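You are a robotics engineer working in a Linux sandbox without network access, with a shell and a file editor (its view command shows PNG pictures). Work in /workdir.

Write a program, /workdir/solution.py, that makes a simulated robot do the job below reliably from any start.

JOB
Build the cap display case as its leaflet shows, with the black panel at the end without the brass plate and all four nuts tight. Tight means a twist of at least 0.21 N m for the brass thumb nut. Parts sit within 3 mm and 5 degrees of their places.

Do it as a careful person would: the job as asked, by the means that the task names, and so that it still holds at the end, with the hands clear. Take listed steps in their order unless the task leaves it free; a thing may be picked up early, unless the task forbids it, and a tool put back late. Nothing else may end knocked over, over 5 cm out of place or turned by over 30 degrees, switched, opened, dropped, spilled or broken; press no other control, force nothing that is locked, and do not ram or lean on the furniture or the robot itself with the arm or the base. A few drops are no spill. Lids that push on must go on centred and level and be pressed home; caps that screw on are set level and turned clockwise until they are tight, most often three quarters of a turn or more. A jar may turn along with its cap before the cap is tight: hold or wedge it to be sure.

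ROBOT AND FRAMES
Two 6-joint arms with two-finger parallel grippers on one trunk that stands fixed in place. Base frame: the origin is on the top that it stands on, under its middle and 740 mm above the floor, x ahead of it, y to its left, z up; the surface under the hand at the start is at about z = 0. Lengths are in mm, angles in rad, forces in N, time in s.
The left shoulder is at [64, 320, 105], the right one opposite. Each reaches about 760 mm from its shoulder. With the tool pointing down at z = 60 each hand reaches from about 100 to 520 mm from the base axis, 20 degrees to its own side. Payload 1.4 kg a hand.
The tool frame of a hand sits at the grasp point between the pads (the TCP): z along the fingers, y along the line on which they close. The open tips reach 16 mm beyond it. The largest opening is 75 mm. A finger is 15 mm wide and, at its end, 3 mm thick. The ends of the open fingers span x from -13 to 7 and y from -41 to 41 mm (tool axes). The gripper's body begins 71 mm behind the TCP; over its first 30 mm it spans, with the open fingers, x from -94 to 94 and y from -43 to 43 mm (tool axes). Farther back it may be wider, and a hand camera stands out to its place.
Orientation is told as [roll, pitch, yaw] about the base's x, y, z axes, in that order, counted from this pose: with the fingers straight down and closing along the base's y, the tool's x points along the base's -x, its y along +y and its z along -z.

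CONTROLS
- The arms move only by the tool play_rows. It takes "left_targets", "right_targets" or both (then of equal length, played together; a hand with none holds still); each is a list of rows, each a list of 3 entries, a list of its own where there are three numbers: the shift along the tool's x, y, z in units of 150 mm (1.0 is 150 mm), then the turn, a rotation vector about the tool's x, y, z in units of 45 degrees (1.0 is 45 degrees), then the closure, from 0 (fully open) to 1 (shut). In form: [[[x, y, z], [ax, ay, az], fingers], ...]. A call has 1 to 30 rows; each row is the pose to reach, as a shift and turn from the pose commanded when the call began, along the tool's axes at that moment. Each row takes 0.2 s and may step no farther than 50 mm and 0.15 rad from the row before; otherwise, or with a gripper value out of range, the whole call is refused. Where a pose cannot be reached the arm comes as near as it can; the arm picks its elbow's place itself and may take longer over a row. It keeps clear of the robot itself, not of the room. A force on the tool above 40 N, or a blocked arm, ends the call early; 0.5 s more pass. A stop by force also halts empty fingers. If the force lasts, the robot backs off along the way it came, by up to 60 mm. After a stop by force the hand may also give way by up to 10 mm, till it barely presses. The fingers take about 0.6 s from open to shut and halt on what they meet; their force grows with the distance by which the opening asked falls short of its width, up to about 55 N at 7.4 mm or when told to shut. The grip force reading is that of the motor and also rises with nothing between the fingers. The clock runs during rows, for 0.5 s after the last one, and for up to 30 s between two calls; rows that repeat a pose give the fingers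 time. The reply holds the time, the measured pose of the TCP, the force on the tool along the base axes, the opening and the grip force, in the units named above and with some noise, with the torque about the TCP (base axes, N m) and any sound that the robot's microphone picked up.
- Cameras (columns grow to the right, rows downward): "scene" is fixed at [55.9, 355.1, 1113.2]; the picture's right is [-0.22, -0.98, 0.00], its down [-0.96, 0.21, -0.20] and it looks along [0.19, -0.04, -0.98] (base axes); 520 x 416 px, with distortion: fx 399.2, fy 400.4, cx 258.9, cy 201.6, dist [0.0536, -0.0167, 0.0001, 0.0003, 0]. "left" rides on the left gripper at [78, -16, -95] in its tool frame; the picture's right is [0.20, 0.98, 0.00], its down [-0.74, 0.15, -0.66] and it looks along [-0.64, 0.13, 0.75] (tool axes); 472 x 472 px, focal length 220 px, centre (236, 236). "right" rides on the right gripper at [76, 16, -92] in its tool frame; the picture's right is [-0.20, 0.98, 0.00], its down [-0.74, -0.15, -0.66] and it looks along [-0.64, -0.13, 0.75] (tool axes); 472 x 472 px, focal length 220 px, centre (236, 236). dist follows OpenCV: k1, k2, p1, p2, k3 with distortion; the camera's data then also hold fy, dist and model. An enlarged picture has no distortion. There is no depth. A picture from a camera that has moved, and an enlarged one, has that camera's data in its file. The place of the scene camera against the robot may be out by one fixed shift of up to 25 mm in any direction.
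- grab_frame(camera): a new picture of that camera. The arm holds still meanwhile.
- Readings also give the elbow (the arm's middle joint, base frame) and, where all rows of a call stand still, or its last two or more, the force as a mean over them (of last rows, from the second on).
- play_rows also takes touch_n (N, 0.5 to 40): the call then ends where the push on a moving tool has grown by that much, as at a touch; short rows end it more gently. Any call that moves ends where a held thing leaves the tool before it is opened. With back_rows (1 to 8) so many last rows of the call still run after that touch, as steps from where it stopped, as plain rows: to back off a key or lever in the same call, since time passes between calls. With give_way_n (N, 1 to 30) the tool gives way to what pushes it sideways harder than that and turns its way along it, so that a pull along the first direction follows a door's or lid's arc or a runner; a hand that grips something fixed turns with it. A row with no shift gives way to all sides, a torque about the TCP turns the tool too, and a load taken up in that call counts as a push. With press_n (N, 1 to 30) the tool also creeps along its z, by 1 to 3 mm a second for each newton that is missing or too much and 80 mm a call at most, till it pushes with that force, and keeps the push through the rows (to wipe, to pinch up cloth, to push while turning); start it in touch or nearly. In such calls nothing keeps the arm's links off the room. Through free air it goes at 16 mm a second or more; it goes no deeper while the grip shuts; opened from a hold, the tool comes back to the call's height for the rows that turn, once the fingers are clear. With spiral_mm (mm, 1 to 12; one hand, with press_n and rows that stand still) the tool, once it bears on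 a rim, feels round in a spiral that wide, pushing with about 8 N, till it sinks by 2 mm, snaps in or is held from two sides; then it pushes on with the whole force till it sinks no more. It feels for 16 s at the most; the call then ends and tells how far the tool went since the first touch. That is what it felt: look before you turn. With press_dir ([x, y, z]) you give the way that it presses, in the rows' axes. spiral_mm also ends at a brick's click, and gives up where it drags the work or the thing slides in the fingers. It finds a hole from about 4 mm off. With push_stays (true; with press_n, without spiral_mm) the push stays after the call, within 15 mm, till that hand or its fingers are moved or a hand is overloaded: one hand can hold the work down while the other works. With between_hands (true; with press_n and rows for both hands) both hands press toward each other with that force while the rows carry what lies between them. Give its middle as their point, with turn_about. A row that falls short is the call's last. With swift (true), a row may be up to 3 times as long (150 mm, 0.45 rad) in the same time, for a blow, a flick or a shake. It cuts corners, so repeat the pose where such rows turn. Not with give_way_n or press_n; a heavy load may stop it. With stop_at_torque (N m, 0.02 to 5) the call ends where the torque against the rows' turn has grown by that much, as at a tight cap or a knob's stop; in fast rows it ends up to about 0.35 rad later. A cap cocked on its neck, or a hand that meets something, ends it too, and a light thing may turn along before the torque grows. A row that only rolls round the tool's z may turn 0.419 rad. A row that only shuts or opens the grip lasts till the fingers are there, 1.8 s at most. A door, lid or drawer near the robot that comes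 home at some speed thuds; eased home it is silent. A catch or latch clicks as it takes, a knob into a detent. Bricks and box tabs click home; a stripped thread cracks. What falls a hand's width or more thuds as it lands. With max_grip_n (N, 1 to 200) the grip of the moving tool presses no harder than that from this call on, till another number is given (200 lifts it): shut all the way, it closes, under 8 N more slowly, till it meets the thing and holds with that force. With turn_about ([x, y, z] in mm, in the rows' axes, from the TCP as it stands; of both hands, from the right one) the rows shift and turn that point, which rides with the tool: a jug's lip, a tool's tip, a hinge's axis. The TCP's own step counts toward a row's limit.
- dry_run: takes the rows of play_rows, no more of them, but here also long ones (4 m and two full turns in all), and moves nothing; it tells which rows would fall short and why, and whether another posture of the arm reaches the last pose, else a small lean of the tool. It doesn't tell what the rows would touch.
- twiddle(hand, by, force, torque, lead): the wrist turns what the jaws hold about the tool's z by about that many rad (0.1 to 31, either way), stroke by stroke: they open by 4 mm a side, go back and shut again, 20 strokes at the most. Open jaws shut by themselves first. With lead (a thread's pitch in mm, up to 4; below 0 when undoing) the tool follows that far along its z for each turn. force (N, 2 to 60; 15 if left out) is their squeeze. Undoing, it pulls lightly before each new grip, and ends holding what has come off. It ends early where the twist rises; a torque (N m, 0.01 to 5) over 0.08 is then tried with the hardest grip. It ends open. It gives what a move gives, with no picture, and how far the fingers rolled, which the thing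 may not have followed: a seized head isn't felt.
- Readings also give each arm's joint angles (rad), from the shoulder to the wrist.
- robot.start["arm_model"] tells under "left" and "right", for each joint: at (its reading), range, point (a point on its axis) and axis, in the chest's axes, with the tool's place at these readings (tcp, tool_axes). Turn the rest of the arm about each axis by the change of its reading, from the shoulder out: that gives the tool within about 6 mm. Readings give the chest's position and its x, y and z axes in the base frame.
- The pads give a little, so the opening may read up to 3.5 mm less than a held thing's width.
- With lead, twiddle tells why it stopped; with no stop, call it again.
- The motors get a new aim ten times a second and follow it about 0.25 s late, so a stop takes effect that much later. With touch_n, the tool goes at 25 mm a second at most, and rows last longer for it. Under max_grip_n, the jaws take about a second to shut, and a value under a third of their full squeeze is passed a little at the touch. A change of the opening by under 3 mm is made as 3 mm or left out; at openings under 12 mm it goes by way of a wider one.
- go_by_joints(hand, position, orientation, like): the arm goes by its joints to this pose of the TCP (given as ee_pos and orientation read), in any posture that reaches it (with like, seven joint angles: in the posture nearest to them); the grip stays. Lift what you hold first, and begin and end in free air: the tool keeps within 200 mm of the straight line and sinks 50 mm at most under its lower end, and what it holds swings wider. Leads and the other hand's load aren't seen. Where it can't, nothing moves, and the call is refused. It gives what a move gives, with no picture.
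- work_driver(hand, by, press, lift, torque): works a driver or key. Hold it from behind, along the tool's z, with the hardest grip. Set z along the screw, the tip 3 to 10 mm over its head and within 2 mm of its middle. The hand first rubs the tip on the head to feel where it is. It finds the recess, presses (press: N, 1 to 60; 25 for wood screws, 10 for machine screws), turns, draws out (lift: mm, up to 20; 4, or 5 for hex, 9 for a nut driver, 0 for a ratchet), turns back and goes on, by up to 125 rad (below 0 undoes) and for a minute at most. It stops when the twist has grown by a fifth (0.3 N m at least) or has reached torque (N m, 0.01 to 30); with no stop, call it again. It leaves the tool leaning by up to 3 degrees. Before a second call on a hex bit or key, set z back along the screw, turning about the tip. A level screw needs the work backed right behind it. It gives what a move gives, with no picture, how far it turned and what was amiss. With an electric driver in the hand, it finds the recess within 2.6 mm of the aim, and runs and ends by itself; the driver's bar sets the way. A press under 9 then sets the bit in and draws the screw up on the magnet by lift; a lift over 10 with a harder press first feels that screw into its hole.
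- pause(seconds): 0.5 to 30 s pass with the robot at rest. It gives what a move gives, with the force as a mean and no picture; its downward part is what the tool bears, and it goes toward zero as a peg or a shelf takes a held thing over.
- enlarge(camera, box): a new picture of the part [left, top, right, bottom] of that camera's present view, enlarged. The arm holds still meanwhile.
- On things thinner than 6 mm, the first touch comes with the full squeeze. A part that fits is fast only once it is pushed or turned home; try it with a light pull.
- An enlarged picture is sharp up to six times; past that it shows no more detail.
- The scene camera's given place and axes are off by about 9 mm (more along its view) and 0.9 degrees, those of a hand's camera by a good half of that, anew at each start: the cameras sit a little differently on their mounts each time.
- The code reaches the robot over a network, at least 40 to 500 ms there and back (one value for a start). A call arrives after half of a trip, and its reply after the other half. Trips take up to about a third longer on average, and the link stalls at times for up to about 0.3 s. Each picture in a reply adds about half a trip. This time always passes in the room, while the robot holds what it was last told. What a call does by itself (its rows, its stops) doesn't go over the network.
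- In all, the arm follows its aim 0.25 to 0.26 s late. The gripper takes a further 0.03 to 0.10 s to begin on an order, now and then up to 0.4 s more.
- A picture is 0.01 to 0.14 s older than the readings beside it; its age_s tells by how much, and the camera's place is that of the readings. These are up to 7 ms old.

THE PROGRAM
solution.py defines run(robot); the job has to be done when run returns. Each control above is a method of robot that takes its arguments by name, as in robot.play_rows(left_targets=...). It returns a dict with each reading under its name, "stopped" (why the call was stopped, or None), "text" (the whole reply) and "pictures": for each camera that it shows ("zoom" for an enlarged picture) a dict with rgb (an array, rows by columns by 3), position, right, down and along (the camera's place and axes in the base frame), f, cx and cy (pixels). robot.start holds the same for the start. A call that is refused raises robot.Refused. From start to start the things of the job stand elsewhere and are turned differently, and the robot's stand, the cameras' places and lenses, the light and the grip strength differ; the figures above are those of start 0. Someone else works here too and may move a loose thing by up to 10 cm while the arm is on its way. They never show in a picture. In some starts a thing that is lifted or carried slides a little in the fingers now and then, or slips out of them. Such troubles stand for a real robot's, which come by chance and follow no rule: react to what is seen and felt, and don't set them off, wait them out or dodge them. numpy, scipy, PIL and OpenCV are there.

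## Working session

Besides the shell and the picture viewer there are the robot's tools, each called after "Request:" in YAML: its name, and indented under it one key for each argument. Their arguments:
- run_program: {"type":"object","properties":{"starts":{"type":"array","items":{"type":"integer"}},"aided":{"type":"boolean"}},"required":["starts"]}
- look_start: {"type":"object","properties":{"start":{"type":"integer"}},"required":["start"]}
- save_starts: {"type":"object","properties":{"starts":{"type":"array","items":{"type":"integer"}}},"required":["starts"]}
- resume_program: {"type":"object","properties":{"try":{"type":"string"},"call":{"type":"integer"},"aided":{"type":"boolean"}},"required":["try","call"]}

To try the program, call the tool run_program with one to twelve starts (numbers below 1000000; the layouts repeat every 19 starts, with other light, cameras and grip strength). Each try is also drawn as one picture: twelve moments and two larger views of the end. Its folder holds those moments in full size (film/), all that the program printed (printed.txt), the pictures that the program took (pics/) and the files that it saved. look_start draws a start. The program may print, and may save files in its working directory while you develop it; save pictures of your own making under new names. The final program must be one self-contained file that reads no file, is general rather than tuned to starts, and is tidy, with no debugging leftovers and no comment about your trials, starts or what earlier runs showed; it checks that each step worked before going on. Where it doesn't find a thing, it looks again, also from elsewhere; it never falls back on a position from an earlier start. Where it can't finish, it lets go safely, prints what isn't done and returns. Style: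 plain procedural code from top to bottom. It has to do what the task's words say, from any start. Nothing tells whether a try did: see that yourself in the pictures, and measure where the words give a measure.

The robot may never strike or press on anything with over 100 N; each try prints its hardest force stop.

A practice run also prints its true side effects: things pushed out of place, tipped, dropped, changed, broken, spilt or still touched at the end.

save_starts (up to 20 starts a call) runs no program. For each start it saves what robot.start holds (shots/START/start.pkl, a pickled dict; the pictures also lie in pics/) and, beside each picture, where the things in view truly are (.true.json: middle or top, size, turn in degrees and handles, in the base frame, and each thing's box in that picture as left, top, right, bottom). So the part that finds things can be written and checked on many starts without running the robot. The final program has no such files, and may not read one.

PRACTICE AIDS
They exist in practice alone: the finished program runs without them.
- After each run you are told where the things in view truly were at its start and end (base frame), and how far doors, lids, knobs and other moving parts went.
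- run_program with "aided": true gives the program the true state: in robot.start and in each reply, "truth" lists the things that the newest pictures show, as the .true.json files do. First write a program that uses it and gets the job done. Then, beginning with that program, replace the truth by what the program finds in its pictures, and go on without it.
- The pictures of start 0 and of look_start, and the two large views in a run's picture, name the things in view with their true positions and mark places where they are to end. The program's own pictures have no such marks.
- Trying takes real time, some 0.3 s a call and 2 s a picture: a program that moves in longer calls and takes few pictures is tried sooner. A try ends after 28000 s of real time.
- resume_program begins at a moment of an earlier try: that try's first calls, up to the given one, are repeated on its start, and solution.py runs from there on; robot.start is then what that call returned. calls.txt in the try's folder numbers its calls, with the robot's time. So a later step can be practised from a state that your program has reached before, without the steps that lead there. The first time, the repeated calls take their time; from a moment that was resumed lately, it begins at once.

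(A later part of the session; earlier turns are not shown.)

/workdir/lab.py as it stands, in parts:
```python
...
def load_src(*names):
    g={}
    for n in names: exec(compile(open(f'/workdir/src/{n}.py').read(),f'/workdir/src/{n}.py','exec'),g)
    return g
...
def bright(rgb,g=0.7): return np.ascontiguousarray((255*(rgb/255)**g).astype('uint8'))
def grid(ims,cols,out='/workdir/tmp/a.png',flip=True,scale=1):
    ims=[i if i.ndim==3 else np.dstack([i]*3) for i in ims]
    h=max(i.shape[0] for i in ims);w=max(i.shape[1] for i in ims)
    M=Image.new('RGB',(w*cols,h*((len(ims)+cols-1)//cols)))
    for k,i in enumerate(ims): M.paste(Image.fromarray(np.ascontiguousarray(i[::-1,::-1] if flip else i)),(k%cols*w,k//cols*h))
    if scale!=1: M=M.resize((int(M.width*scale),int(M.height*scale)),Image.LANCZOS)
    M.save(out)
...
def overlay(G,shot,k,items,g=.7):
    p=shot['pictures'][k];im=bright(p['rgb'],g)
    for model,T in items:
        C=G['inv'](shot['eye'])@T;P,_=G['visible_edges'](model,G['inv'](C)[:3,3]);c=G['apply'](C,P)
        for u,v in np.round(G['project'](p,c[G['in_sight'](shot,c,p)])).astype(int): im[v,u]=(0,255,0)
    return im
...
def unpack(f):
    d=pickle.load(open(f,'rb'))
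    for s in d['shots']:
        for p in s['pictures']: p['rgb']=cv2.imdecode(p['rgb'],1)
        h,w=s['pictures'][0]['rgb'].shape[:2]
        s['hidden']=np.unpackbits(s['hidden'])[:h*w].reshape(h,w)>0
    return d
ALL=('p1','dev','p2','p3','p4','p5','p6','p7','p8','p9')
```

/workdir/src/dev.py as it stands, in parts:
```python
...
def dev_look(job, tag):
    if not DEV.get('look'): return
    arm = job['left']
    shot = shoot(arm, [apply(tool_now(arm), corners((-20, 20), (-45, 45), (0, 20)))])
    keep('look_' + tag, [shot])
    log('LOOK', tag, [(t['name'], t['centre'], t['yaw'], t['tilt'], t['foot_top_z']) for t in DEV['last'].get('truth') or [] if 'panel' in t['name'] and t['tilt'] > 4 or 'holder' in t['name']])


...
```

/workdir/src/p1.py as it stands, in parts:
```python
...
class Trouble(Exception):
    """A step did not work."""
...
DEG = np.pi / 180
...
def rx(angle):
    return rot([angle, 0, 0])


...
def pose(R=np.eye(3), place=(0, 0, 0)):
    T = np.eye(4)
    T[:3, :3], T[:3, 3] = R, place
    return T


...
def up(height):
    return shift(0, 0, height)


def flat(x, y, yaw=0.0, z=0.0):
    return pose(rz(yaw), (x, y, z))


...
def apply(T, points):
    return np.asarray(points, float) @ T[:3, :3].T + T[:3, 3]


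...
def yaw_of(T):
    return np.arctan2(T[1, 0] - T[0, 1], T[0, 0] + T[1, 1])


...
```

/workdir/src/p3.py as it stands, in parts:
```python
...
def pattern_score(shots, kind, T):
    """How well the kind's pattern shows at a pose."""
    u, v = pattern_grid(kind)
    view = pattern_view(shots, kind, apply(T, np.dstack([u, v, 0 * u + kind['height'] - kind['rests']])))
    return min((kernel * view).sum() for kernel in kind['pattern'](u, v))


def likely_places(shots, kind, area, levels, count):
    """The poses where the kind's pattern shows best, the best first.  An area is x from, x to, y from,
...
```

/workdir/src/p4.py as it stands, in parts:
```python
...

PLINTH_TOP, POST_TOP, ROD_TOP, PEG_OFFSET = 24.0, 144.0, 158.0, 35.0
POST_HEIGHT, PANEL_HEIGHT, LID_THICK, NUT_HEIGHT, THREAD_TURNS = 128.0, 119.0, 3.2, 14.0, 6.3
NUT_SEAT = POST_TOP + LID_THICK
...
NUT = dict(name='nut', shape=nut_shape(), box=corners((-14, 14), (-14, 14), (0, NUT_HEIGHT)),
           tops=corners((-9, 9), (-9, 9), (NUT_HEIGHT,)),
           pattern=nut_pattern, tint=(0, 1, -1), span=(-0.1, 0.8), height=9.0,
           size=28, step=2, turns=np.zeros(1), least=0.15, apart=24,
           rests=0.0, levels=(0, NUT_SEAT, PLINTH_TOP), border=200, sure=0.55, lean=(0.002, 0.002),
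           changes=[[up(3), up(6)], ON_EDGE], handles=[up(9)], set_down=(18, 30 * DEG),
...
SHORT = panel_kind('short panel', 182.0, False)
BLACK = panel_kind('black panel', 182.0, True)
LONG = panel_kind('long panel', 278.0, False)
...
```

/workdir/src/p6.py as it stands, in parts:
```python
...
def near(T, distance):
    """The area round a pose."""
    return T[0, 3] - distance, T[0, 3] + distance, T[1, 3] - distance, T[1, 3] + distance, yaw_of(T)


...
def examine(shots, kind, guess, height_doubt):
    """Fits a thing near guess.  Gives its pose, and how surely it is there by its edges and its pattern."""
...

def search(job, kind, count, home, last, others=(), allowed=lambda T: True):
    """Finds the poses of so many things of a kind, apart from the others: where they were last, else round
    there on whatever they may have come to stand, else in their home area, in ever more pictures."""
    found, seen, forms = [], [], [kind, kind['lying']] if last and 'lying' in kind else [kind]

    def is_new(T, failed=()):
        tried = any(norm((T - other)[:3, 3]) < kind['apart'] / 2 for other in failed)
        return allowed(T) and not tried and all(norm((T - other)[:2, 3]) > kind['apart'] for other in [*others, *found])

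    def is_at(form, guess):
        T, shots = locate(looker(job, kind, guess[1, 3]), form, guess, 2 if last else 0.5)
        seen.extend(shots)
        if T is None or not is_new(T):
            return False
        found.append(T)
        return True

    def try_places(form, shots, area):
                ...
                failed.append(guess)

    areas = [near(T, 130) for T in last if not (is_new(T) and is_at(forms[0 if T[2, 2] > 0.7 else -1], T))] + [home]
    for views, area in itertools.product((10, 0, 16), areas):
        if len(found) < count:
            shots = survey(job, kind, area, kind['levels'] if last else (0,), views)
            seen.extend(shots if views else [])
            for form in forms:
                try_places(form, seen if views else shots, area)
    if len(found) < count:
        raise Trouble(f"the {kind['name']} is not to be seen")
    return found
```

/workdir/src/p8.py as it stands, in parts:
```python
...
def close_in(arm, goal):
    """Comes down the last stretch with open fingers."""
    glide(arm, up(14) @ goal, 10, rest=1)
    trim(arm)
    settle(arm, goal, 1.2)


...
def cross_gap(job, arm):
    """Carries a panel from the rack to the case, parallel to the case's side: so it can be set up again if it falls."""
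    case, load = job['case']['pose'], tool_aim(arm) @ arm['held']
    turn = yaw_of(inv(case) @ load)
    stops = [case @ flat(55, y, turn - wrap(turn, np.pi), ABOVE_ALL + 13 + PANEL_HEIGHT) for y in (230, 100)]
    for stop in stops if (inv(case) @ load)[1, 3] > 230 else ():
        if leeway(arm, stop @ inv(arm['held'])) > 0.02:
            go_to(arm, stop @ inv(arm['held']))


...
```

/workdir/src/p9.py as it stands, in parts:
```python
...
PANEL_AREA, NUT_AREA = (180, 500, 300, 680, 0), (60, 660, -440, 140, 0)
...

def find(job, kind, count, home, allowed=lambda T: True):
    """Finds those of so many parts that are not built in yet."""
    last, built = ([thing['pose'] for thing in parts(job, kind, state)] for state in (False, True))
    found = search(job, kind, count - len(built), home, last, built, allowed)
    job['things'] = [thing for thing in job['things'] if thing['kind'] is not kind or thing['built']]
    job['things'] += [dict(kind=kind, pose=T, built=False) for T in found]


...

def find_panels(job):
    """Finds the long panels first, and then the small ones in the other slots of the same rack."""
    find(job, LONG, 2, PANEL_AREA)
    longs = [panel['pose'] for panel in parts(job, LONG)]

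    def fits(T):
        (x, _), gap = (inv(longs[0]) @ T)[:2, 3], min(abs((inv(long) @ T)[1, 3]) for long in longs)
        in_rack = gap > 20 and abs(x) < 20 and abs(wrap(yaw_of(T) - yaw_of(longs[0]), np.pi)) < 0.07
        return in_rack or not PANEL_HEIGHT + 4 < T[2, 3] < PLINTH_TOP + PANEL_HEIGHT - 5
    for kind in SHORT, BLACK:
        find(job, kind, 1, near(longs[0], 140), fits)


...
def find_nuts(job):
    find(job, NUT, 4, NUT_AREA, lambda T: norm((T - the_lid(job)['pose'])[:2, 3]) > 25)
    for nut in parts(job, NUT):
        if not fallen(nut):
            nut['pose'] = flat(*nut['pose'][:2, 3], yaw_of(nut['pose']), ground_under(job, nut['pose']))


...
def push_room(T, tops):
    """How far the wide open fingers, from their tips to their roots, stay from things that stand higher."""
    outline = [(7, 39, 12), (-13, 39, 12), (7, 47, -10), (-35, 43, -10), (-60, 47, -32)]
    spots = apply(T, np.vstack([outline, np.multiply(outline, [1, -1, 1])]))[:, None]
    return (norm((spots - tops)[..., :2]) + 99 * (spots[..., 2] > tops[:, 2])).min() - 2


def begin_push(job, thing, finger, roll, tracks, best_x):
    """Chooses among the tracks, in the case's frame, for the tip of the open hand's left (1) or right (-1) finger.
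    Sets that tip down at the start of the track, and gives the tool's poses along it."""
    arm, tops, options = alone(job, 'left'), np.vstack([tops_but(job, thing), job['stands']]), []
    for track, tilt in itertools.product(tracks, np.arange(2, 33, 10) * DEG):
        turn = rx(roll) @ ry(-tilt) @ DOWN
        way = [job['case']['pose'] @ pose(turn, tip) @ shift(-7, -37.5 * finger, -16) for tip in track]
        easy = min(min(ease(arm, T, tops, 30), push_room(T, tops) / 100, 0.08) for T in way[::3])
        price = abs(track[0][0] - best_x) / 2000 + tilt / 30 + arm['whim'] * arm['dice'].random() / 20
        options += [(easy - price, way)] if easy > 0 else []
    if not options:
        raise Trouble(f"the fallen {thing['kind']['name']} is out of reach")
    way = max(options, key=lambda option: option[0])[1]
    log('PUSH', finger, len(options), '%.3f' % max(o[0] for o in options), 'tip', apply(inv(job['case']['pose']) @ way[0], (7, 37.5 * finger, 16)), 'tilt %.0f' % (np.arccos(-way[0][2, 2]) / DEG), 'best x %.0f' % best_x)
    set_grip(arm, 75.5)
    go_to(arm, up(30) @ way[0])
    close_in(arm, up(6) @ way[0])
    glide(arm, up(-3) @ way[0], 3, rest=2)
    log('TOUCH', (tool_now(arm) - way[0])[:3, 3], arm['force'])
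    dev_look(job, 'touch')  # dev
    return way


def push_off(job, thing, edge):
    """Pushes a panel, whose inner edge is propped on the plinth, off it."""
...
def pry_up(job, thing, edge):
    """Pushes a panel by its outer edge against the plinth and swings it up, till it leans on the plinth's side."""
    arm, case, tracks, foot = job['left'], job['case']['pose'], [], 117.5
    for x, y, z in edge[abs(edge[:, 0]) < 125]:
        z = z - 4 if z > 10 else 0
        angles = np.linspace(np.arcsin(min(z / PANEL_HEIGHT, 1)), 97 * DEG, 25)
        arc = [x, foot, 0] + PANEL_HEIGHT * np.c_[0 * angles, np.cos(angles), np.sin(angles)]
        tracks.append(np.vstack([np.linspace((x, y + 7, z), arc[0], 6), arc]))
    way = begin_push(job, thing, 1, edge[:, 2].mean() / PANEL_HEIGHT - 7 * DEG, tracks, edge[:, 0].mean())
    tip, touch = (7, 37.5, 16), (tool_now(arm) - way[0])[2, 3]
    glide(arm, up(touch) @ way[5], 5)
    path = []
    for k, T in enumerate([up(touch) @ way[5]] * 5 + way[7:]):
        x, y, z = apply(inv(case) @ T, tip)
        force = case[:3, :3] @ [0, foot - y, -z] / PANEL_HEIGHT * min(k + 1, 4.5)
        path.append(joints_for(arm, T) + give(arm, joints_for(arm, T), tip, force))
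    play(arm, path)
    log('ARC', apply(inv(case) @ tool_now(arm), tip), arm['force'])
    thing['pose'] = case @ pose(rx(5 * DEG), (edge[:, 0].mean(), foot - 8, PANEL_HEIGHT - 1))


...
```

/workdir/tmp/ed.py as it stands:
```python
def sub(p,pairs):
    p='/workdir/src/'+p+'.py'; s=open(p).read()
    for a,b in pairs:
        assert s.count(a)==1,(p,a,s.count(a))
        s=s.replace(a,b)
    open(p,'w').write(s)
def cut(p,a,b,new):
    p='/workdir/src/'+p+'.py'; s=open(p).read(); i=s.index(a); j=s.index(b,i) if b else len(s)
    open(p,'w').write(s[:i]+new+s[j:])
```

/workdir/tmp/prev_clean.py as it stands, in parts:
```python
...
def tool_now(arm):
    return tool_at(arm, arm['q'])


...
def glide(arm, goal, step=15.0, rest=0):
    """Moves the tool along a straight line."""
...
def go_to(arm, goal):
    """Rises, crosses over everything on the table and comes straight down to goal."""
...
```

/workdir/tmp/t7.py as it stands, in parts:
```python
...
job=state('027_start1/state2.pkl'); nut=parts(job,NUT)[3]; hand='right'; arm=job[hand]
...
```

```bash
cd /workdir; for s in 7 11 12 16 17 18 19 20 25 27 28; do echo "=== $s"; grep -E "DROPPED|LANDED|FALLEN|PUSH|ARC|TROUBLE|TOUCH" runs/048_start$s/out.txt | grep -v practice | sed 's/stopped in row/row/; s/the force on the tool passed its limit//' | cut -c1-125 | uniq | head -13; done; for s in 12 20 27; do grep -c ARC runs/048_start$s/out.txt; done
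```

```text
=== 7
[501] TROUBLE the nut is no longer in its place
[710] TROUBLE the lid is not where it was slid to
[1365] DROPPED black panel 64 at [ 53. 237. 310.] yaw -0
[1366] LANDED [('back panel', [287.0, 367.0, 30.0], 6.0, 90, [28.0, 31.0]), ('back panel', [287.0, 367.0, 30.0], 6.0, 90, [28
[1477] FALLEN inner [-36. 224.  30. 128. 203.  30.] outer [-21. 342.  29. 143. 321.  29.]
[1477] PUSH 1 2 -0.039 tip [104.14 333.44  25.21] tilt 33 best x 61
[1487] TROUBLE something is in the way
[1596] FALLEN inner [-31. 227.  28. 134. 205.  29.] outer [-16. 345.  29. 149. 323.  29.]
[1596] PUSH 1 21 -0.022 tip [109.7  335.25  24.8 ] tilt 14 best x 67
[1606] TROUBLE something is in the way
[1754] FALLEN inner [-23. 224.  28. 142. 207.  29.] outer [-11. 342.  28. 155. 325.  29.]
[1754] PUSH 1 15 -0.014 tip [ 83.83 339.4   24.56] tilt 14 best x 72
[1768] TROUBLE the arm was row 2 (left hand):  at 41 N (the readings are from after the stop); the commanded pose is now the 
=== 11
[987] DROPPED short panel 156 at [-28.  86. 315.] yaw -53
[988] LANDED [('short panel', [265.0, 251.0, 28.0], -31.0, 87, [24.0, 32.0]), ('short panel', [265.0, 251.0, 28.0], -31.0, 87
[1115] FALLEN inner [-116.  183.   26.    4.   67.   26.] outer [-33. 268.  31.  86. 153.  32.]
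[1115] PUSH -1 9 0.068 tip [ 3.59 60.25 24.  ] tilt 13 best x 1
[1129] TROUBLE the arm was row 2 (left hand):  at 41 N (the readings are from after the stop); the commanded pose is now the 
[1193] FALLEN inner [-116.  183.   26.    4.   67.   27.] outer [-33. 268.  31.  86. 153.  32.]
[1193] PUSH -1 9 0.073 tip [ 3.73 60.13 24.  ] tilt 6 best x 1
[1214] TROUBLE the arm was row 4 (left hand):  at 42 N (the readings are from after the stop); the commanded pose is now the 
[1279] FALLEN inner [-116.  183.   25.    4.   68.   26.] outer [-34. 269.  30.  86. 153.  31.]
[1279] PUSH -1 9 0.075 tip [-2.09 66.16 24.  ] tilt 6 best x 1
[1296] TOUCH [-1.28  0.84  6.62] [-1.7  4.7 21.7]
[1432] FALLEN inner [  11.  119.   21. -138.  191.    2.] outer [ 59. 225.  46. -90. 297.  27.]
[1432] PUSH 1 26 0.050 tip [ 16.05 252.79  36.87] tilt 24 best x -16
=== 12
[499] TROUBLE the nut is no longer in its place
[1188] DROPPED black panel 23 at [ 30. 294. 313.] yaw -10
[1189] LANDED [('back panel', [291.0, 313.0, 17.0], 0.0, 105, [0.0, 34.0]), ('back panel', [291.0, 313.0, 17.0], 0.0, 105, [0
[1315] FALLEN inner [100. 144.   1. -62. 183.   0.] outer [126. 256.  33. -35. 295.  32.]
[1315] PUSH 1 47 0.069 tip [ 41.71 283.17  28.46] tilt 15 best x 46
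[1321] TOUCH [ 0.47  0.81 -0.7 ] [ 0.3 -0.9  3.9]
[1323] ARC [ 39.92 103.34 109.46] [-1.7  0.9 -0.3]
[1432] FALLEN inner [-65. 169.   2.  97. 130.   2.] outer [-37. 284.   1. 125. 245.   1.]
[1432] PUSH 1 53 0.024 tip [101.74 257.8    0.  ] tilt 14 best x 44
[1438] TOUCH [-0.5  -0.86  0.17] [-0.4 -0.6  4.5]
[1440] ARC [ 98.22 108.73 108.52] [-1.9  0.5 -1.5]
[1551] FALLEN inner [ 90. 118.  26. -74.  88.  32.] outer [ 68. 232.   2. -96. 202.   8.]
[1551] PUSH -1 34 0.053 tip [-11.57  92.13  24.  ] tilt 6 best x -47
=== 16
[707] TROUBLE the arm was row 9 (left hand): the held thing left the tool; the commanded pose is now the measured one
[1048] DROPPED short panel 181 at [-62.  97. 326.] yaw -60
[1049] LANDED [('short panel', [189.0, 252.0, 24.0], -107.0, 90, [0.0, 49.0]), ('short panel', [189.0, 252.0, 24.0], -107.0, 
[1317] FALLEN inner [-70.  75.  28.  13. 217.   4.] outer [-172.  130.    2.  -90.  272.  -21.]
[1317] TROUBLE the fallen short panel lies where it can't be stood up
[1523] FALLEN inner [-74.  80.  44.  12. 216.   1.] outer [-174.  144.   47.  -89.  280.    4.]
[1523] TROUBLE the fallen short panel lies where it can't be stood up
=== 17
[1154] DROPPED black panel 121 at [ 89. 291. 311.] yaw -4
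[1155] LANDED [('back panel', [353.0, 333.0, 2.0], 9.0, 90, [0.0, 3.0]), ('back panel', [353.0, 333.0, 2.0], 9.0, 90, [0.0, 3
[1269] FALLEN inner [ -3. 173.  -0. 163. 160.   1.] outer [  7. 292.  -0. 172. 279.   1.]
[1269] PUSH 1 58 0.066 tip [ 77.51 293.13   0.  ] tilt 14 best x 89
[1275] TOUCH [-0.73  0.56  0.21] [ 0.4 -0.3  5.1]
[1277] ARC [ 70.8  108.5  109.62] [-1.6  1.3 -0.6]
[1404] DROPPED long panel 114 at [106. 331. 315.] yaw -6
[1405] LANDED [('long panel', [367.0, 342.0, 2.0], 5.0, 90, [0.0, 3.0]), ('long panel', [367.0, 342.0, 2.0], 5.0, 90, [0.0, 3
[1516] FALLEN inner [217. 155.   3. -34. 191.   2.] outer [234. 272.   4. -17. 309.   2.]
[1516] PUSH 1 41 0.057 tip [ 90.49 300.26   0.  ] tilt 13 best x 108
[1523] TOUCH [-0.83 -0.06 -0.17] [0.4 0.1 4.3]
[1525] ARC [ 83.42 110.97 109.02] [-2.8  1.7 -1.6]
=== 18
[530] TROUBLE the nut is no longer in its place
[1231] DROPPED black panel 65 at [ 78. 289. 313.] yaw -8
[1232] LANDED [('back panel', [341.0, 317.0, 2.0], 6.0, 90, [0.0, 3.0]), ('back panel', [341.0, 317.0, 2.0], 6.0, 90, [0.0, 3
[1344] FALLEN inner [144. 150.   1. -20. 172.   1.] outer [160. 268.   1.  -4. 290.   1.]
[1344] PUSH 1 62 0.070 tip [ 74.1  286.43  -0.  ] tilt 14 best x 78
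[1353] TOUCH [-0.23  0.48  0.7 ] [-0.5 -0.1  5.7]
[1355] ARC [ 68.93 109.36 109.42] [-2.   1.9 -0.9]
[1565] DROPPED long panel 30 at [111. 397. 310.] yaw -12
[1566] LANDED [('long panel', [346.0, 441.0, 30.0], 7.0, 90, [28.0, 31.0]), ('long panel', [346.0, 441.0, 30.0], 7.0, 90, [28
[1667] FALLEN inner [-29. 295.  29. 223. 266.  30.] outer [-16. 413.  30. 236. 385.  30.]
[1667] PUSH 1 23 0.025 tip [103.94 406.41  26.05] tilt 33 best x 110
[1687] TOUCH [1.54 1.2  5.88] [-10.   -0.4  28.8]
[1690] ARC [ 63.44 133.54  69.41] [-1.1  1.  -0.1]
=== 19
[1044] DROPPED black panel 104 at [ 55. 189. 310.] yaw -0
[1045] LANDED [('back panel', [233.0, 327.0, 22.0], 9.0, 76, [0.0, 45.0]), ('back panel', [233.0, 327.0, 22.0], 9.0, 76, [0.0
[1157] FALLEN inner [  53.  176.   13. -112.  188.    2.] outer [  59.  292.   42. -106.  303.   31.]
[1157] PUSH 1 24 0.037 tip [ 19.88 301.38  35.71] tilt 24 best x -23
[1163] TOUCH [ 0.75 -0.86  2.92] [-1.2 -0.8  8.8]
[1165] ARC [ 15.79 104.67 108.91] [-2.3  2.1 -1.9]
[1275] FALLEN inner [-120.  184.    2.   40.  137.    5.] outer [-88. 295.  30.  72. 248.  33.]
[1275] PUSH 1 32 0.062 tip [ -4.11 277.69  27.78] tilt 15 best x -8
[1281] TOUCH [-0.08 -0.15  0.57] [ 0.3 -0.5  5.2]
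[1283] ARC [ -5.88 103.42 110.29] [-0.6  1.5 -0.2]
[1394] FALLEN inner [-122.  176.    2.   34.  121.    5.] outer [-82. 288.   1.  74. 233.   3.]
[1394] PUSH 1 11 -0.017 tip [ 14.69 260.88   0.  ] tilt 6 best x -4
[1402] TROUBLE the arm was row 2 (left hand):  at 49 N (the readings are from after the stop); the commanded pose is now the 
=== 20
[725] TROUBLE the cap block is no longer in its place
[1078] DROPPED short panel 78 at [ 36. 203. 311.] yaw -9
[1079] LANDED [('short panel', [273.0, 340.0, 22.0], -14.0, 70, [0.0, 44.0]), ('short panel', [273.0, 340.0, 22.0], -14.0, 70
[1247] FALLEN inner [-68. 233.   0.  76. 152.   2.] outer [-14. 331.  41. 131. 249.  43.]
[1247] PUSH 1 22 0.061 tip [ 62.01 295.03  38.09] tilt 26 best x 59
[1254] TOUCH [-0.04 -0.5   1.58] [-0.4 -1.1  8.1]
[1256] ARC [ 58.31 103.94 106.45] [-1.1  0.2 -1.1]
[1380] FALLEN inner [-69. 201.   2.  82. 132.   1.] outer [-21. 305.  34. 130. 236.  33.]
[1380] PUSH 1 43 0.065 tip [ 58.   276.2   29.84] tilt 24 best x 54
[1387] TOUCH [-0.08  0.22  0.64] [-1.4 -0.2  7.4]
[1389] ARC [ 55.12 102.47 109.77] [-1.4  1.7 -0.4]
[1512] FALLEN inner [-73. 174.   4.  84. 118.   4.] outer [-33. 286.   3. 124. 230.   3.]
[1512] PUSH 1 28 0.022 tip [ 12.1  277.09   0.  ] tilt 13 best x 46
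=== 25
[511] TROUBLE the nut is no longer in its place
[1111] DROPPED short panel 100 at [ 56. 164. 309.] yaw -1
[1112] LANDED [('short panel', [334.0, 263.0, 18.0], 34.0, 80, [0.0, 37.0]), ('short panel', [334.0, 263.0, 18.0], 34.0, 80, 
[1235] FALLEN inner [160. 128.  24.   5.  69.  35.] outer [118. 237.   3. -38. 178.  14.]
[1235] PUSH -1 29 0.070 tip [12.42 65.05 28.74] tilt 6 best x 16
[1255] TOUCH [-1.75  0.84  5.61] [-2.7  4.  14.4]
[1315] FALLEN inner [155. 117.  27. -11. 107.  27.] outer [148. 234.   4. -18. 224.   4.]
[1315] PUSH -1 30 0.052 tip [ 83.54 105.83  24.  ] tilt 32 best x 72
[1321] TOUCH [ 1.9  -1.04  0.86] [ 0.5 -0.1  3.1]
[1396] FALLEN inner [152. 124.   1. -14. 134.  -1.] outer [160. 242.   3.  -6. 253.   2.]
[1396] PUSH 1 23 0.023 tip [ -6.29 259.71   0.  ] tilt 13 best x 77
[1403] TOUCH [-0.01 -0.25  1.13] [-0.4 -0.3  6.6]
[1405] ARC [ -9.39 107.29 110.98] [-0.1  1.3  0.1]
=== 27
[1073] DROPPED black panel 80 at [ 39. 284. 313.] yaw -6
[1074] LANDED [('back panel', [306.0, 317.0, 2.0], 7.0, 90, [0.0, 3.0]), ('back panel', [306.0, 317.0, 2.0], 7.0, 90, [0.0, 3
[1184] FALLEN inner [106. 148.   2. -59. 166.   1.] outer [119. 267.   2. -46. 284.   2.]
[1184] PUSH 1 68 0.069 tip [ 32.25 282.95   0.  ] tilt 6 best x 36
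[1190] TOUCH [-0.06  0.71  0.36] [0.5 0.5 4.6]
[1192] ARC [ 30.78 105.68 110.18] [-0.9  0.7 -1.2]
[1302] FALLEN inner [116. 107.  28. -50. 107.  27.] outer [116. 222.   1. -50. 223.   1.]
[1302] PUSH -1 32 0.068 tip [29.06 99.75 24.  ] tilt 13 best x 33
[1309] TOUCH [-0.   -0.82  0.18] [-0.7  0.2  5.4]
[1351] FALLEN inner [117. 115.   2. -50. 116.   1.] outer [117. 234.   2. -49. 235.   1.]
[1351] PUSH 1 77 0.066 tip [ 37.9  241.71   0.  ] tilt 13 best x 34
[1360] TOUCH [-1.63 -0.04  0.25] [0.9 0.9 4.6]
[1362] ARC [ 31.23 107.87 111.17] [ 0.   0.1 -0.4]
=== 28
[1027] TROUBLE the post does not sit in its place
[1088] DROPPED short panel 130 at [ 56. 138. 310.] yaw 0
[1089] LANDED [('short panel', [326.0, 242.0, 18.0], 14.0, 74, [0.0, 36.0]), ('short panel', [326.0, 242.0, 18.0], 14.0, 74, 
[1212] FALLEN inner [116.  86.  36. -50.  86.  36.] outer [116. 200.   2. -51. 200.   2.]
[1212] PUSH -1 32 0.066 tip [20.87 78.6  29.66] tilt 13 best x 33
[1218] TOUCH [ 0.2  -1.19 -2.55] [ 0.7 -0.4  1.5]
[1275] FALLEN inner [116. 106.  29. -50. 106.  28.] outer [116. 222.   2. -50. 222.   1.]
[1275] PUSH -1 32 0.070 tip [20.99 99.35 24.  ] tilt 6 best x 33
[1281] TOUCH [-0.61 -0.79  1.03] [ 1.8 -0.1  5.6]
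[1338] FALLEN inner [117. 116.   1. -49. 116.  -1.] outer [116. 235.   4. -50. 235.   2.]
[1338] PUSH 1 66 0.067 tip [ 37.36 242.14   0.  ] tilt 13 best x 33
[1344] TOUCH [ 0.32 -0.94  0.98] [-0.5 -0.2  5.6]
[1346] ARC [ 31.23 109.96 108.71] [-2.1  0.3 -1.4]
39
17
33
```

```bash
cd /workdir; sed -n '/^def top_view/,$p' src/p3.py; ls runs/048_start14/ | grep long | head -30; cat > tmp/t4.py <<'E'
from lab import *
G=load_src(*ALL); globals().update(G)
import os; os.chdir('/workdir/tmp')
d=unpack('/workdir/runs/048_start14/k0323_locate_long.pkl'); shots=d['shots']
for T in likely_places(shots,LONG,(180,500,300,680,0),(0,),10): print(T[:3,3].round(),round(yaw_of(T)/DEG),round(pattern_score(shots,LONG,T),2))
for y in (438,442,446,450):
    T,p=examine(shots,LONG,flat(345,y,0,127),.5); print(y,T[:3,3],T[:2,2]/DEG,p,pattern_score(shots,LONG,T))
ims=[overlay(G,s,1,[(LONG['shape'],T)]) for s in shots[:3]]+[bright(s['pictures'][1]['rgb']) for s in shots[:3]]
grid(ims,3,flip=False)
E
python3 -c "import sys; sys.path.insert(0,'.'); exec(open('tmp/t4.py').read())"; tail -12 tmp/out.txt
```

```text
def top_view(shots, tint, places):
    """A colour measure at a grid of places, averaged over the shots, and where it is known."""
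    total, weights = 0, 1e-12
    for shot in shots:
        picture, seen = shot['pictures'][0], apply(inv(shot['eye']), places)
        image = np.log(cv2.GaussianBlur(picture['rgb'].astype(np.float32), (0, 0), 0.7) + 4) @ np.float32(tint)
        weight = in_sight(shot, seen) * np.maximum(shot['eye'][2, 3] - places[..., 2], 0) / norm(seen) ** 2
        total = total + weight * cv2.remap(image, project(picture, seen).astype(np.float32), None, cv2.INTER_LINEAR)
        weights = weights + weight
    return total / weights, weights > 1e-9


def pattern_view(shots, kind, places):
    """How the kind's colour stands out at a grid of places."""
    view, known = top_view(shots, kind['tint'], places)
    return np.float32(np.clip(view - (np.median(view[known]) if known.any() else 0), *kind['span']) * known)


def pattern_grid(kind):
    half = int(kind['size'] / kind['step'])
    return np.mgrid[-half:half + 1, -half:half + 1] * kind['step']


def pattern_score(shots, kind, T):
    """How well the kind's pattern shows at a pose."""
    u, v = pattern_grid(kind)
    view = pattern_view(shots, kind, apply(T, np.dstack([u, v, 0 * u + kind['height'] - kind['rests']])))
    return min((kernel * view).sum() for kernel in kind['pattern'](u, v))


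def likely_places(shots, kind, area, levels, count):
    """The poses where the kind's pattern shows best, the best first.  An area is x from, x to, y from,
    y to and the most likely yaw; the levels tell how much higher than at first the thing may stand there."""
    step, (u, v), found = kind['step'], pattern_grid(kind), []
    xs, ys = (np.arange(low - u.max(), high + u.max() + step, step) for low, high in (area[:2], area[2:4]))
    turns, half = area[4] + kind['turns'], len(u) // 2
    patterns = [kind['pattern'](u * np.cos(a) + v * np.sin(a), v * np.cos(a) - u * np.sin(a)) for a in turns]
    for level in levels:
        view = pattern_view(shots, kind, np.dstack(np.broadcast_arrays(xs[:, None], ys, kind['height'] + level)))
        scores = np.array([np.min([cv2.matchTemplate(view, np.float32(kernel), cv2.TM_CCORR) for kernel in kernels], 0)
                           for kernels in patterns])
        best, turn_of = scores.max(0), turns[scores.argmax(0)]
        i, j = np.indices(best.shape)
        for _ in range(count):
            a, b = np.unravel_index(best.argmax(), best.shape)
            found.append((best[a, b], flat(xs[a + half], ys[b + half], turn_of[a, b], kind['rests'] + level)))
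            best[np.hypot(i - a, j - b) * step < kind['apart']] = -9
    found.sort(key=lambda place: -place[0])
    return [T @ kind.get('stance', np.eye(4)) for score, T in found if score > kind['least']]


k0311_locate_long.pkl
k0323_locate_long.pkl
k0335_locate_long.pkl
k0348_locate_long.pkl
k0355_over_long.pkl
k0368_locate_long.pkl
k0381_locate_long.pkl
k0394_locate_long.pkl
k0439_locate_long.pkl
k0451_locate_long.pkl
k0464_locate_long.pkl
[382. 348. 127.] -15 0.26
[340. 312. 127.] -15 0.24
[261. 482. 127.] 0 0.26
[423. 350. 127.] 2 0.26
[354. 363. 127.] -5 0.23
[322. 330. 127.] -8 0.23
[390. 416. 127.] 16 0.21
[464. 411. 127.] -15 0.23
[288. 378. 127.] 10 0.14
[292. 333. 127.] -6 0.2
438 [345.1  442.84 126.68] [-0.05 -2.09] 0.7127335975256324 0.1474726351847498
442 [344.88 442.92 126.61] [-0.07 -1.08] 0.6976225550962669 0.14920992612550651
446 [345.23 442.79 126.69] [-0.08 -2.59] 0.7034527794260856 0.1462027580262109
450 [345.23 442.8  126.68] [-0.08 -2.59] 0.7049759372618583 0.14615088415585148
[0] locate long panel [345.1 442.8 126.7] d [ 2.1 -0.  -0.4] [ 0.1  4.8 -0.3] yaw -0.4 lean [-0.1 -2.1] agree 0.79 
[0] pattern 0.15
[0] locate long panel [344.9 442.9 126.6] d [ 1.1 -0.1 -0.4] [-0.1  0.9 -0.4] yaw -0.4 lean [-0.1 -1.1] agree 0.77 
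[0] pattern 0.15
[0] locate long panel [345.2 442.8 126.7] d [ 2.6 -0.1 -0.4] [ 0.2 -3.2 -0.3] yaw -0.4 lean [-0.1 -2.6] agree 0.78 
[0] pattern 0.15
[0] locate long panel [345.2 442.8 126.7] d [ 2.6 -0.1 -0.4] [ 0.2 -7.2 -0.3] yaw -0.4 lean [-0.1 -2.6] agree 0.78 
[0] pattern 0.15
```

View /workdir/tmp/a.png

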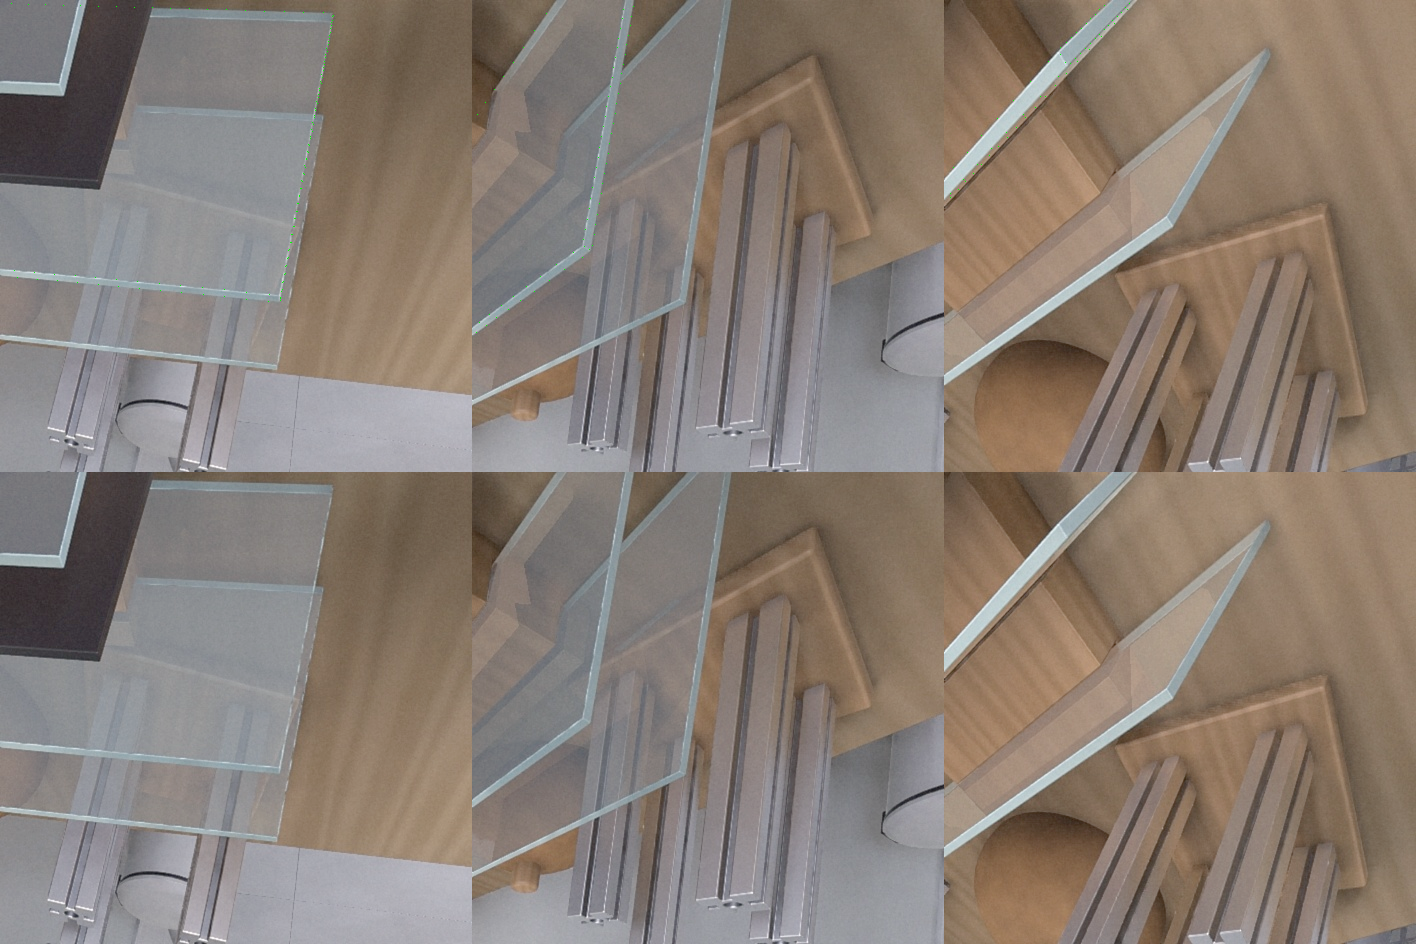

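```bash
cd /workdir; cat > tmp/e.py <<'E'
import sys; sys.path.insert(0,'/workdir/tmp')
from ed import *
sub('p6',[("def search(job, kind, count, home, last, others=(), allowed=lambda T: True):","def search(job, kind, count, home, last, others=(), allowed=lambda T: True, hints=lambda found: ()):"),
("""there on whatever they may have come to stand, else in their home area, in ever more pictures.\"\"\"""",
"""there on whatever they may have come to stand, else in their home area, in ever more pictures.
    The hints are further places to look at, given those that are found.\"\"\""""),
("""                try_places(form, seen if views else shots, area)
""","""                try_places(form, seen if views else shots, area)
            for guess in hints(found):
                if len(found) < count and is_new(guess):
                    is_at(kind, guess)
""")])
sub('p4',[("POST_HEIGHT, PANEL_HEIGHT, LID_THICK,","POST_HEIGHT, PANEL_HEIGHT, LID_THICK,"),
("PLINTH_TOP, POST_TOP, ROD_TOP, PEG_OFFSET = 24.0, 144.0, 158.0, 35.0","PLINTH_TOP, POST_TOP, ROD_TOP, PEG_OFFSET, RACK_PITCH = 24.0, 144.0, 158.0, 35.0, 38.0")])
sub('p9',[("def find(job, kind, count, home, allowed=lambda T: True):","def find(job, kind, count, home, **clues):"),
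("search(job, kind, count - len(built), home, last, built, allowed)","search(job, kind, count - len(built), home, last, built, **clues)"),
("find(job, NUT, 4, NUT_AREA, lambda T:","find(job, NUT, 4, NUT_AREA, allowed=lambda T:"),
('''def find_panels(job):''','''def slots_beside(panels, steps):
    """The places in the rack that lie so many slots from those of these panels that stand."""
    return [flat(*apply(T, (0, RACK_PITCH * step, -PANEL_HEIGHT / 2))[:2], yaw_of(T), LONG['rests'])
            for T in panels if T[2, 2] > 0.7 for step in steps]


def find_panels(job):'''),
("    find(job, LONG, 2, PANEL_AREA)\n","    find(job, LONG, 2, PANEL_AREA, hints=lambda found: slots_beside(found, (-1, 1)))\n"),
("        find(job, kind, 1, near(longs[0], 140), fits)\n","        find(job, kind, 1, near(longs[0], 140), allowed=fits, hints=lambda _: slots_beside(longs, (-2, -1, 1, 2)))\n"),
("(spots[..., 2] > tops[:, 2])).min() - 2\n","(spots[..., 2] > tops[:, 2])).min() - 7\n"),
("""    go_to(arm, up(30) @ way[0])
    close_in(arm, up(6) @ way[0])
    glide(arm, up(-3) @ way[0], 3, rest=2)
""","""    go_to(arm, up(45) @ way[0])
    close_in(arm, up(24) @ way[0])
    glide(arm, up(-4) @ way[0], 3, rest=2)
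"""),
("""    dev_look(job, 'touch')  # dev
    return way
""","""    dev_look(job, 'touch')  # dev
    if (tool_now(arm) - way[0])[2, 3] > 8:
        raise Trouble(f"the finger does not get down beside the fallen {thing['kind']['name']}")
    return way
"""),
('''swings it up, till it leans on the plinth's side."""
    arm, case, tracks, foot = job['left'], job['case']['pose'], [], 117.5
''','''swings it up, till it leans on a post or,
    with none behind it, stands on its edge."""
    arm, case, tracks, foot = job['left'], job['case']['pose'], [], 117.5
    lean = (7 if abs(edge[:, 0]).max() > 130 else 1.5) * DEG
'''),
("97 * DEG, 25)","np.pi / 2 + lean, 25)"),
("    thing['pose'] = case @ pose(rx(5 * DEG), (edge[:, 0].mean(), foot - 8, PANEL_HEIGHT - 1))","    thing['pose'] = case @ pose(rx(0.6 * lean), (edge[:, 0].mean(), foot, 0)) @ up(PANEL_HEIGHT)"),
])
sub('p8',[("case @ flat(55, y, turn","case @ flat(70, y, turn")])
E
python3 tmp/e.py; grep -n "search(\|find(job" src/p*.py; for s in 17 18 20 25 27 28 12; do echo $s; grep -A3 -E "ARC" runs/048_start$s/out.txt | grep -E "ARC|locate" | cut -c1-150 | head -6; done
cat > tmp/t5.py <<'E'
from lab import *
G=load_src(*ALL); globals().update(G)
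import os; os.chdir('/workdir/tmp')
d=unpack('/workdir/runs/048_start14/k0323_locate_long.pkl'); shots=d['shots']
for g in slots_beside([d['T']],(-1,1,-2,-3)):
    print('guess',g[:3,3])
    for kind in LONG,BLACK,SHORT:
        T,p=examine(shots,kind,g,.5); print('  ',kind['name'],T[:3,3],T[:2,2]/DEG,round(p,2))
E
python3 -c "import sys; sys.path.insert(0,'.'); exec(open('tmp/t5.py').read())"; python3 -c "import sys; sys.path.insert(0,'.'); exec(open('tmp/t3.py').read())" | sed 's/np.float64//g' | awk '{print $1,$8,$9,$10,$11,$12,$13,$14}' | grep -v "| 100" 
```

```text
src/p6.py:174:def search(job, kind, count, home, last, others=(), allowed=lambda T: True, hints=lambda found: ()):
src/p9.py:74:    T = search(job, job['case']['kind'], 1, PLINTH_AREA, [before])[0]
src/p9.py:80:def find(job, kind, count, home, **clues):
src/p9.py:83:    found = search(job, kind, count - len(built), home, last, built, **clues)
src/p9.py:89:    find(job, POST, 4, POST_AREA)
src/p9.py:93:    find(job, BLOCK, 1, BLOCK_AREA)
src/p9.py:104:    find(job, LONG, 2, PANEL_AREA, hints=lambda found: slots_beside(found, (-1, 1)))
src/p9.py:112:        find(job, kind, 1, near(longs[0], 140), allowed=fits, hints=lambda _: slots_beside(longs, (-2, -1, 1, 2)))
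src/p9.py:116:    find(job, LID, 1, LID_AREA)
src/p9.py:135:    find(job, NUT, 4, NUT_AREA, allowed=lambda T: norm((T - the_lid(job)['pose'])[:2, 3]) > 25)
17
[1277] ARC [ 70.8  108.5  109.62] [-1.6  1.3 -0.6]
[1292] locate long panel [367.4 548.1 127.3] d [-0.1 -0.   0.1] [ 0.2  1.2 -0.8] yaw 2.7 lean [ 0.1 -2.4] agree 0.85 err[-2.  0.]
[1304] locate long panel [365.8 584.8 127.4] d [-1.8 -0.1 -0.2] [ 1.8  0.2 -1.1] yaw 2.2 lean [-0.2 -2.6] agree 0.83 err[-3.  1.]
[1525] ARC [ 83.42 110.97 109.02] [-2.8  1.7 -1.6]
[1541] locate long panel [365.8 586.6 126.1] d [-0.3 -0.   0.2] [-1.   1.9 -1.6] yaw 2.7 lean [ 0.1 -2.3] agree 0.83 err[-3. -0.]
[1554] locate long panel [389.  220.7 119.5] d [-0.8 -0.3  0.4] [-3.9  1.8  1.3] yaw 13.6 lean [ 0.7 -4.2] agree 0.91 err[2. 1.]
18
[1355] ARC [ 68.93 109.36 109.42] [-2.   1.9 -0.9]
[1370] locate long panel [329.3 494.5 128.6] d [-0.3  0.1  0.1] [ 1.   0.4 -0.5] yaw 0.2 lean [ 0.2 -2.4] agree 0.77 err[3. 1.]
[1370] locate long panel [328.9 493.  130.3] d [ 2.5 -0.2  0.4] [0.6 0.4 1.2] yaw -0.5 lean [-0.2 -2.5] agree 0.74 err[3. 2.]
[1690] ARC [ 63.44 133.54  69.41] [-1.1  1.  -0.1]
[1708] locate long panel [315.1 191.2 121.1] d [ 4.  -0.   0.4] [-84.3 -12.    4.2] yaw 14.3 lean [ 2.1 -8.7] agree 0.51 err[34. 81.]
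[1788] ARC [ 67.83 111.35 109.78] [-3.4  2.  -0.7]
20
[1256] ARC [ 58.31 103.94 106.45] [-1.1  0.2 -1.1]
[1271] locate long panel [355.9 473.5 128.6] d [-0.1  0.1  0.2] [ 5.3  1.1 -1. ] yaw -5.3 lean [-0.4 -2.4] agree 0.84 err[1. 1.]
[1283] locate long panel [352.8 435.1 127.7] d [ 0.  -0.   0.3] [ 0.5 -0.3  0.5] yaw -5.3 lean [-0.2 -2.5] agree 0.74 err[0. 1.]
[1389] ARC [ 55.12 102.47 109.77] [-1.4  1.7 -0.4]
[1404] locate long panel [356.2 473.5 128.2] d [0.  0.1 0. ] [ 0.3  0.  -0.5] yaw -5.3 lean [-0.3 -2.5] agree 0.89 err[1. 1.]
[1416] locate long panel [352.8 434.3 128.4] d [ 0.2 -0.2 -0.3] [ 0.1 -0.7  0.7] yaw -5.6 lean [-0.5 -2.8] agree 0.65 err[-0.  2.]
25
[1405] ARC [ -9.39 107.29 110.98] [-0.1  1.3  0.1]
[1420] locate long panel [315.2 484.7 127.7] d [0.1 0.1 0.1] [0.2 0.2 0.1] yaw -5.9 lean [-0.6 -4.4] agree 0.67 err[ 3. -1.]
[1420] locate long panel [315.1 484.7 127.7] d [ 4.3 -0.   0.1] [-1.4  0.1  0.1] yaw -5.9 lean [-0.4 -4.3] agree 0.67 err[ 3. -1.]
[1534] ARC [ 17.24 109.27 109.11] [-1.1  0.8 -0.1]
[1550] locate long panel [316.4 484.3 127.3] d [ 0.1 -0.1 -0.1] [ 1.3 -0.2 -0.4] yaw -5.9 lean [-0.5 -4.4] agree 0.86 err[ 2. -0.]
[1562] locate long panel [313.8 447.9 126.6] d [-0.1  0.1  0.1] [ 1.2  0.7 -1. ] yaw -5.9 lean [-0.5 -3.9] agree 0.78 err[ 0. -0.]
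27
[1192] ARC [ 30.78 105.68 110.18] [-0.9  0.7 -1.2]
[1207] locate long panel [256.7 492.9 126.6] d [ 0.1 -0.   0. ] [ 2.   0.3 -0.8] yaw -1.9 lean [-0.1 -2.5] agree 0.84 err[ 1. -0.]
[1219] locate long panel [257.  528.8 128.2] d [-1.5  0.1  0.1] [-0.4 -0.8  0.1] yaw -1.9 lean [-0.1 -2.8] agree 0.82 err[2. 1.]
[1362] ARC [ 31.23 107.87 111.17] [ 0.   0.1 -0.4]
[1377] locate long panel [256.4 493.  126.6] d [-1.5  0.1 -0. ] [ 1.3  1.4 -1.7] yaw -1.9 lean [-0.  -2.6] agree 0.81 err[ 1. -0.]
[1389] locate long panel [257.2 529.8 127.3] d [-0.1 -0.  -0.1] [ 0.8 -0.7  0.3] yaw -2.0 lean [-0.  -2.5] agree 0.87 err[2. 1.]
28
[1346] ARC [ 31.23 109.96 108.71] [-2.1  0.3 -1.4]
[1361] locate long panel [299.9 445.5 126.9] d [ 0.2 -0.1 -0.1] [ 0.9  0.3 -0.7] yaw -0.2 lean [-0.1 -2.6] agree 0.83 err[ 2. -0.]
[1373] locate long panel [299.3 483.  127.8] d [ 0.3 -0.2 -0.2] [-0.1  0.2  0.5] yaw -0.3 lean [-0.1 -2.5] agree 0.75 err[3. 0.]
[1475] ARC [ 31.8  108.68 110.93] [-1.4  1.5 -1.2]
[1490] locate long panel [298.7 444.7 127.7] d [-0.1  0.   0. ] [-1.2 -0.8  0.8] yaw -0.1 lean [-0.1 -2.5] agree 0.75 err[4. 1.]
[1490] locate long panel [298.9 444.7 127.7] d [4.3 0.  1. ] [-7.1  0.5  0.8] yaw -0.1 lean [-0.  -4.3] agree 0.77 err[ 3. -1.]
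12
[1323] ARC [ 39.92 103.34 109.46] [-1.7  0.9 -0.3]
[1338] locate long panel [264.5 485.5 128.2] d [ 0.4 -0.1 -0.1] [-0.5 -0.7  1.1] yaw -0.2 lean [-0.2 -3. ] agree 0.77 err[ 2. -1.]
[1338] locate long panel [264.4 485.5 128.2] d [ 3.  -0.1 -0.1] [ 0.8 -0.7  1. ] yaw -0.2 lean [-0.1 -3. ] agree 0.77 err[ 2. -1.]
[1440] ARC [ 98.22 108.73 108.52] [-1.9  0.5 -1.5]
[1456] locate long panel [265.2 485.8 127.8] d [-0.3 -0.   0. ] [ 0.7  0.3 -0.4] yaw -0.1 lean [-0.2 -2.6] agree 0.84 err[ 1. -1.]
[1469] locate long panel [263.4 447.7 127.6] d [-0.9 -0.2 -0.4] [ 0.3 -0.1  0.8] yaw -0.5 lean [-0.3 -3.1] agree 0.66 err[ 2. -1.]
guess [345.35 445.99 127.  ]
   long panel [345.23 442.79 126.69] [-0.08 -2.58] 0.7
   black panel [297.26 443.27 126.53] [ 0.02 -2.69] 0.0
   short panel [297.26 443.27 126.53] [ 0.02 -2.69] 0.74
guess [345.81 521.91 127.  ]
   long panel [348.97 522.31 127.32] [-0.25 -4.83] 0.21
   black panel [300.96 522.3  126.82] [-0.23 -5.36] 0.0
   short panel [300.96 522.3  126.82] [-0.23 -5.36] 0.18
guess [345.12 408.03 127.  ]
   long panel [298.6  405.32 126.28] [ 0.03 -2.41] 0.0
   black panel [345.54 405.03 126.24] [-0.06 -2.34] 0.81
   short panel [345.54 405.03 126.24] [-0.06 -2.34] 0.0
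guess [344.89 370.07 127.  ]
   long panel [307.08 377.28 126.75] [0.05 2.96] 0.0
   black panel [347.42 379.87 126.26] [0.04 4.06] 0.0
   short panel [347.42 379.87 126.26] [0.04 4.06] 0.75
043_start83/state10.pkl (0.01), '| 267 travel')]   
043_start87/state10.pkl (0.01), '| 223 travel')]   
043_start88/state10.pkl (0.02), '| 278 travel')]   
046_start0/state10.pkl (0.03), 'travel | 230 travel')]  
046_start1/state10.pkl (0.03), '| 230')]    
046_start10/state10.pkl (0.03), '| 229 travel')]   
046_start11/state10.pkl (0.02), '| 223 travel')]   
046_start5/state10.pkl (0.01), '| 266 travel')]   
046_start7/state10.pkl (0.01), '| 229 travel')]   
```

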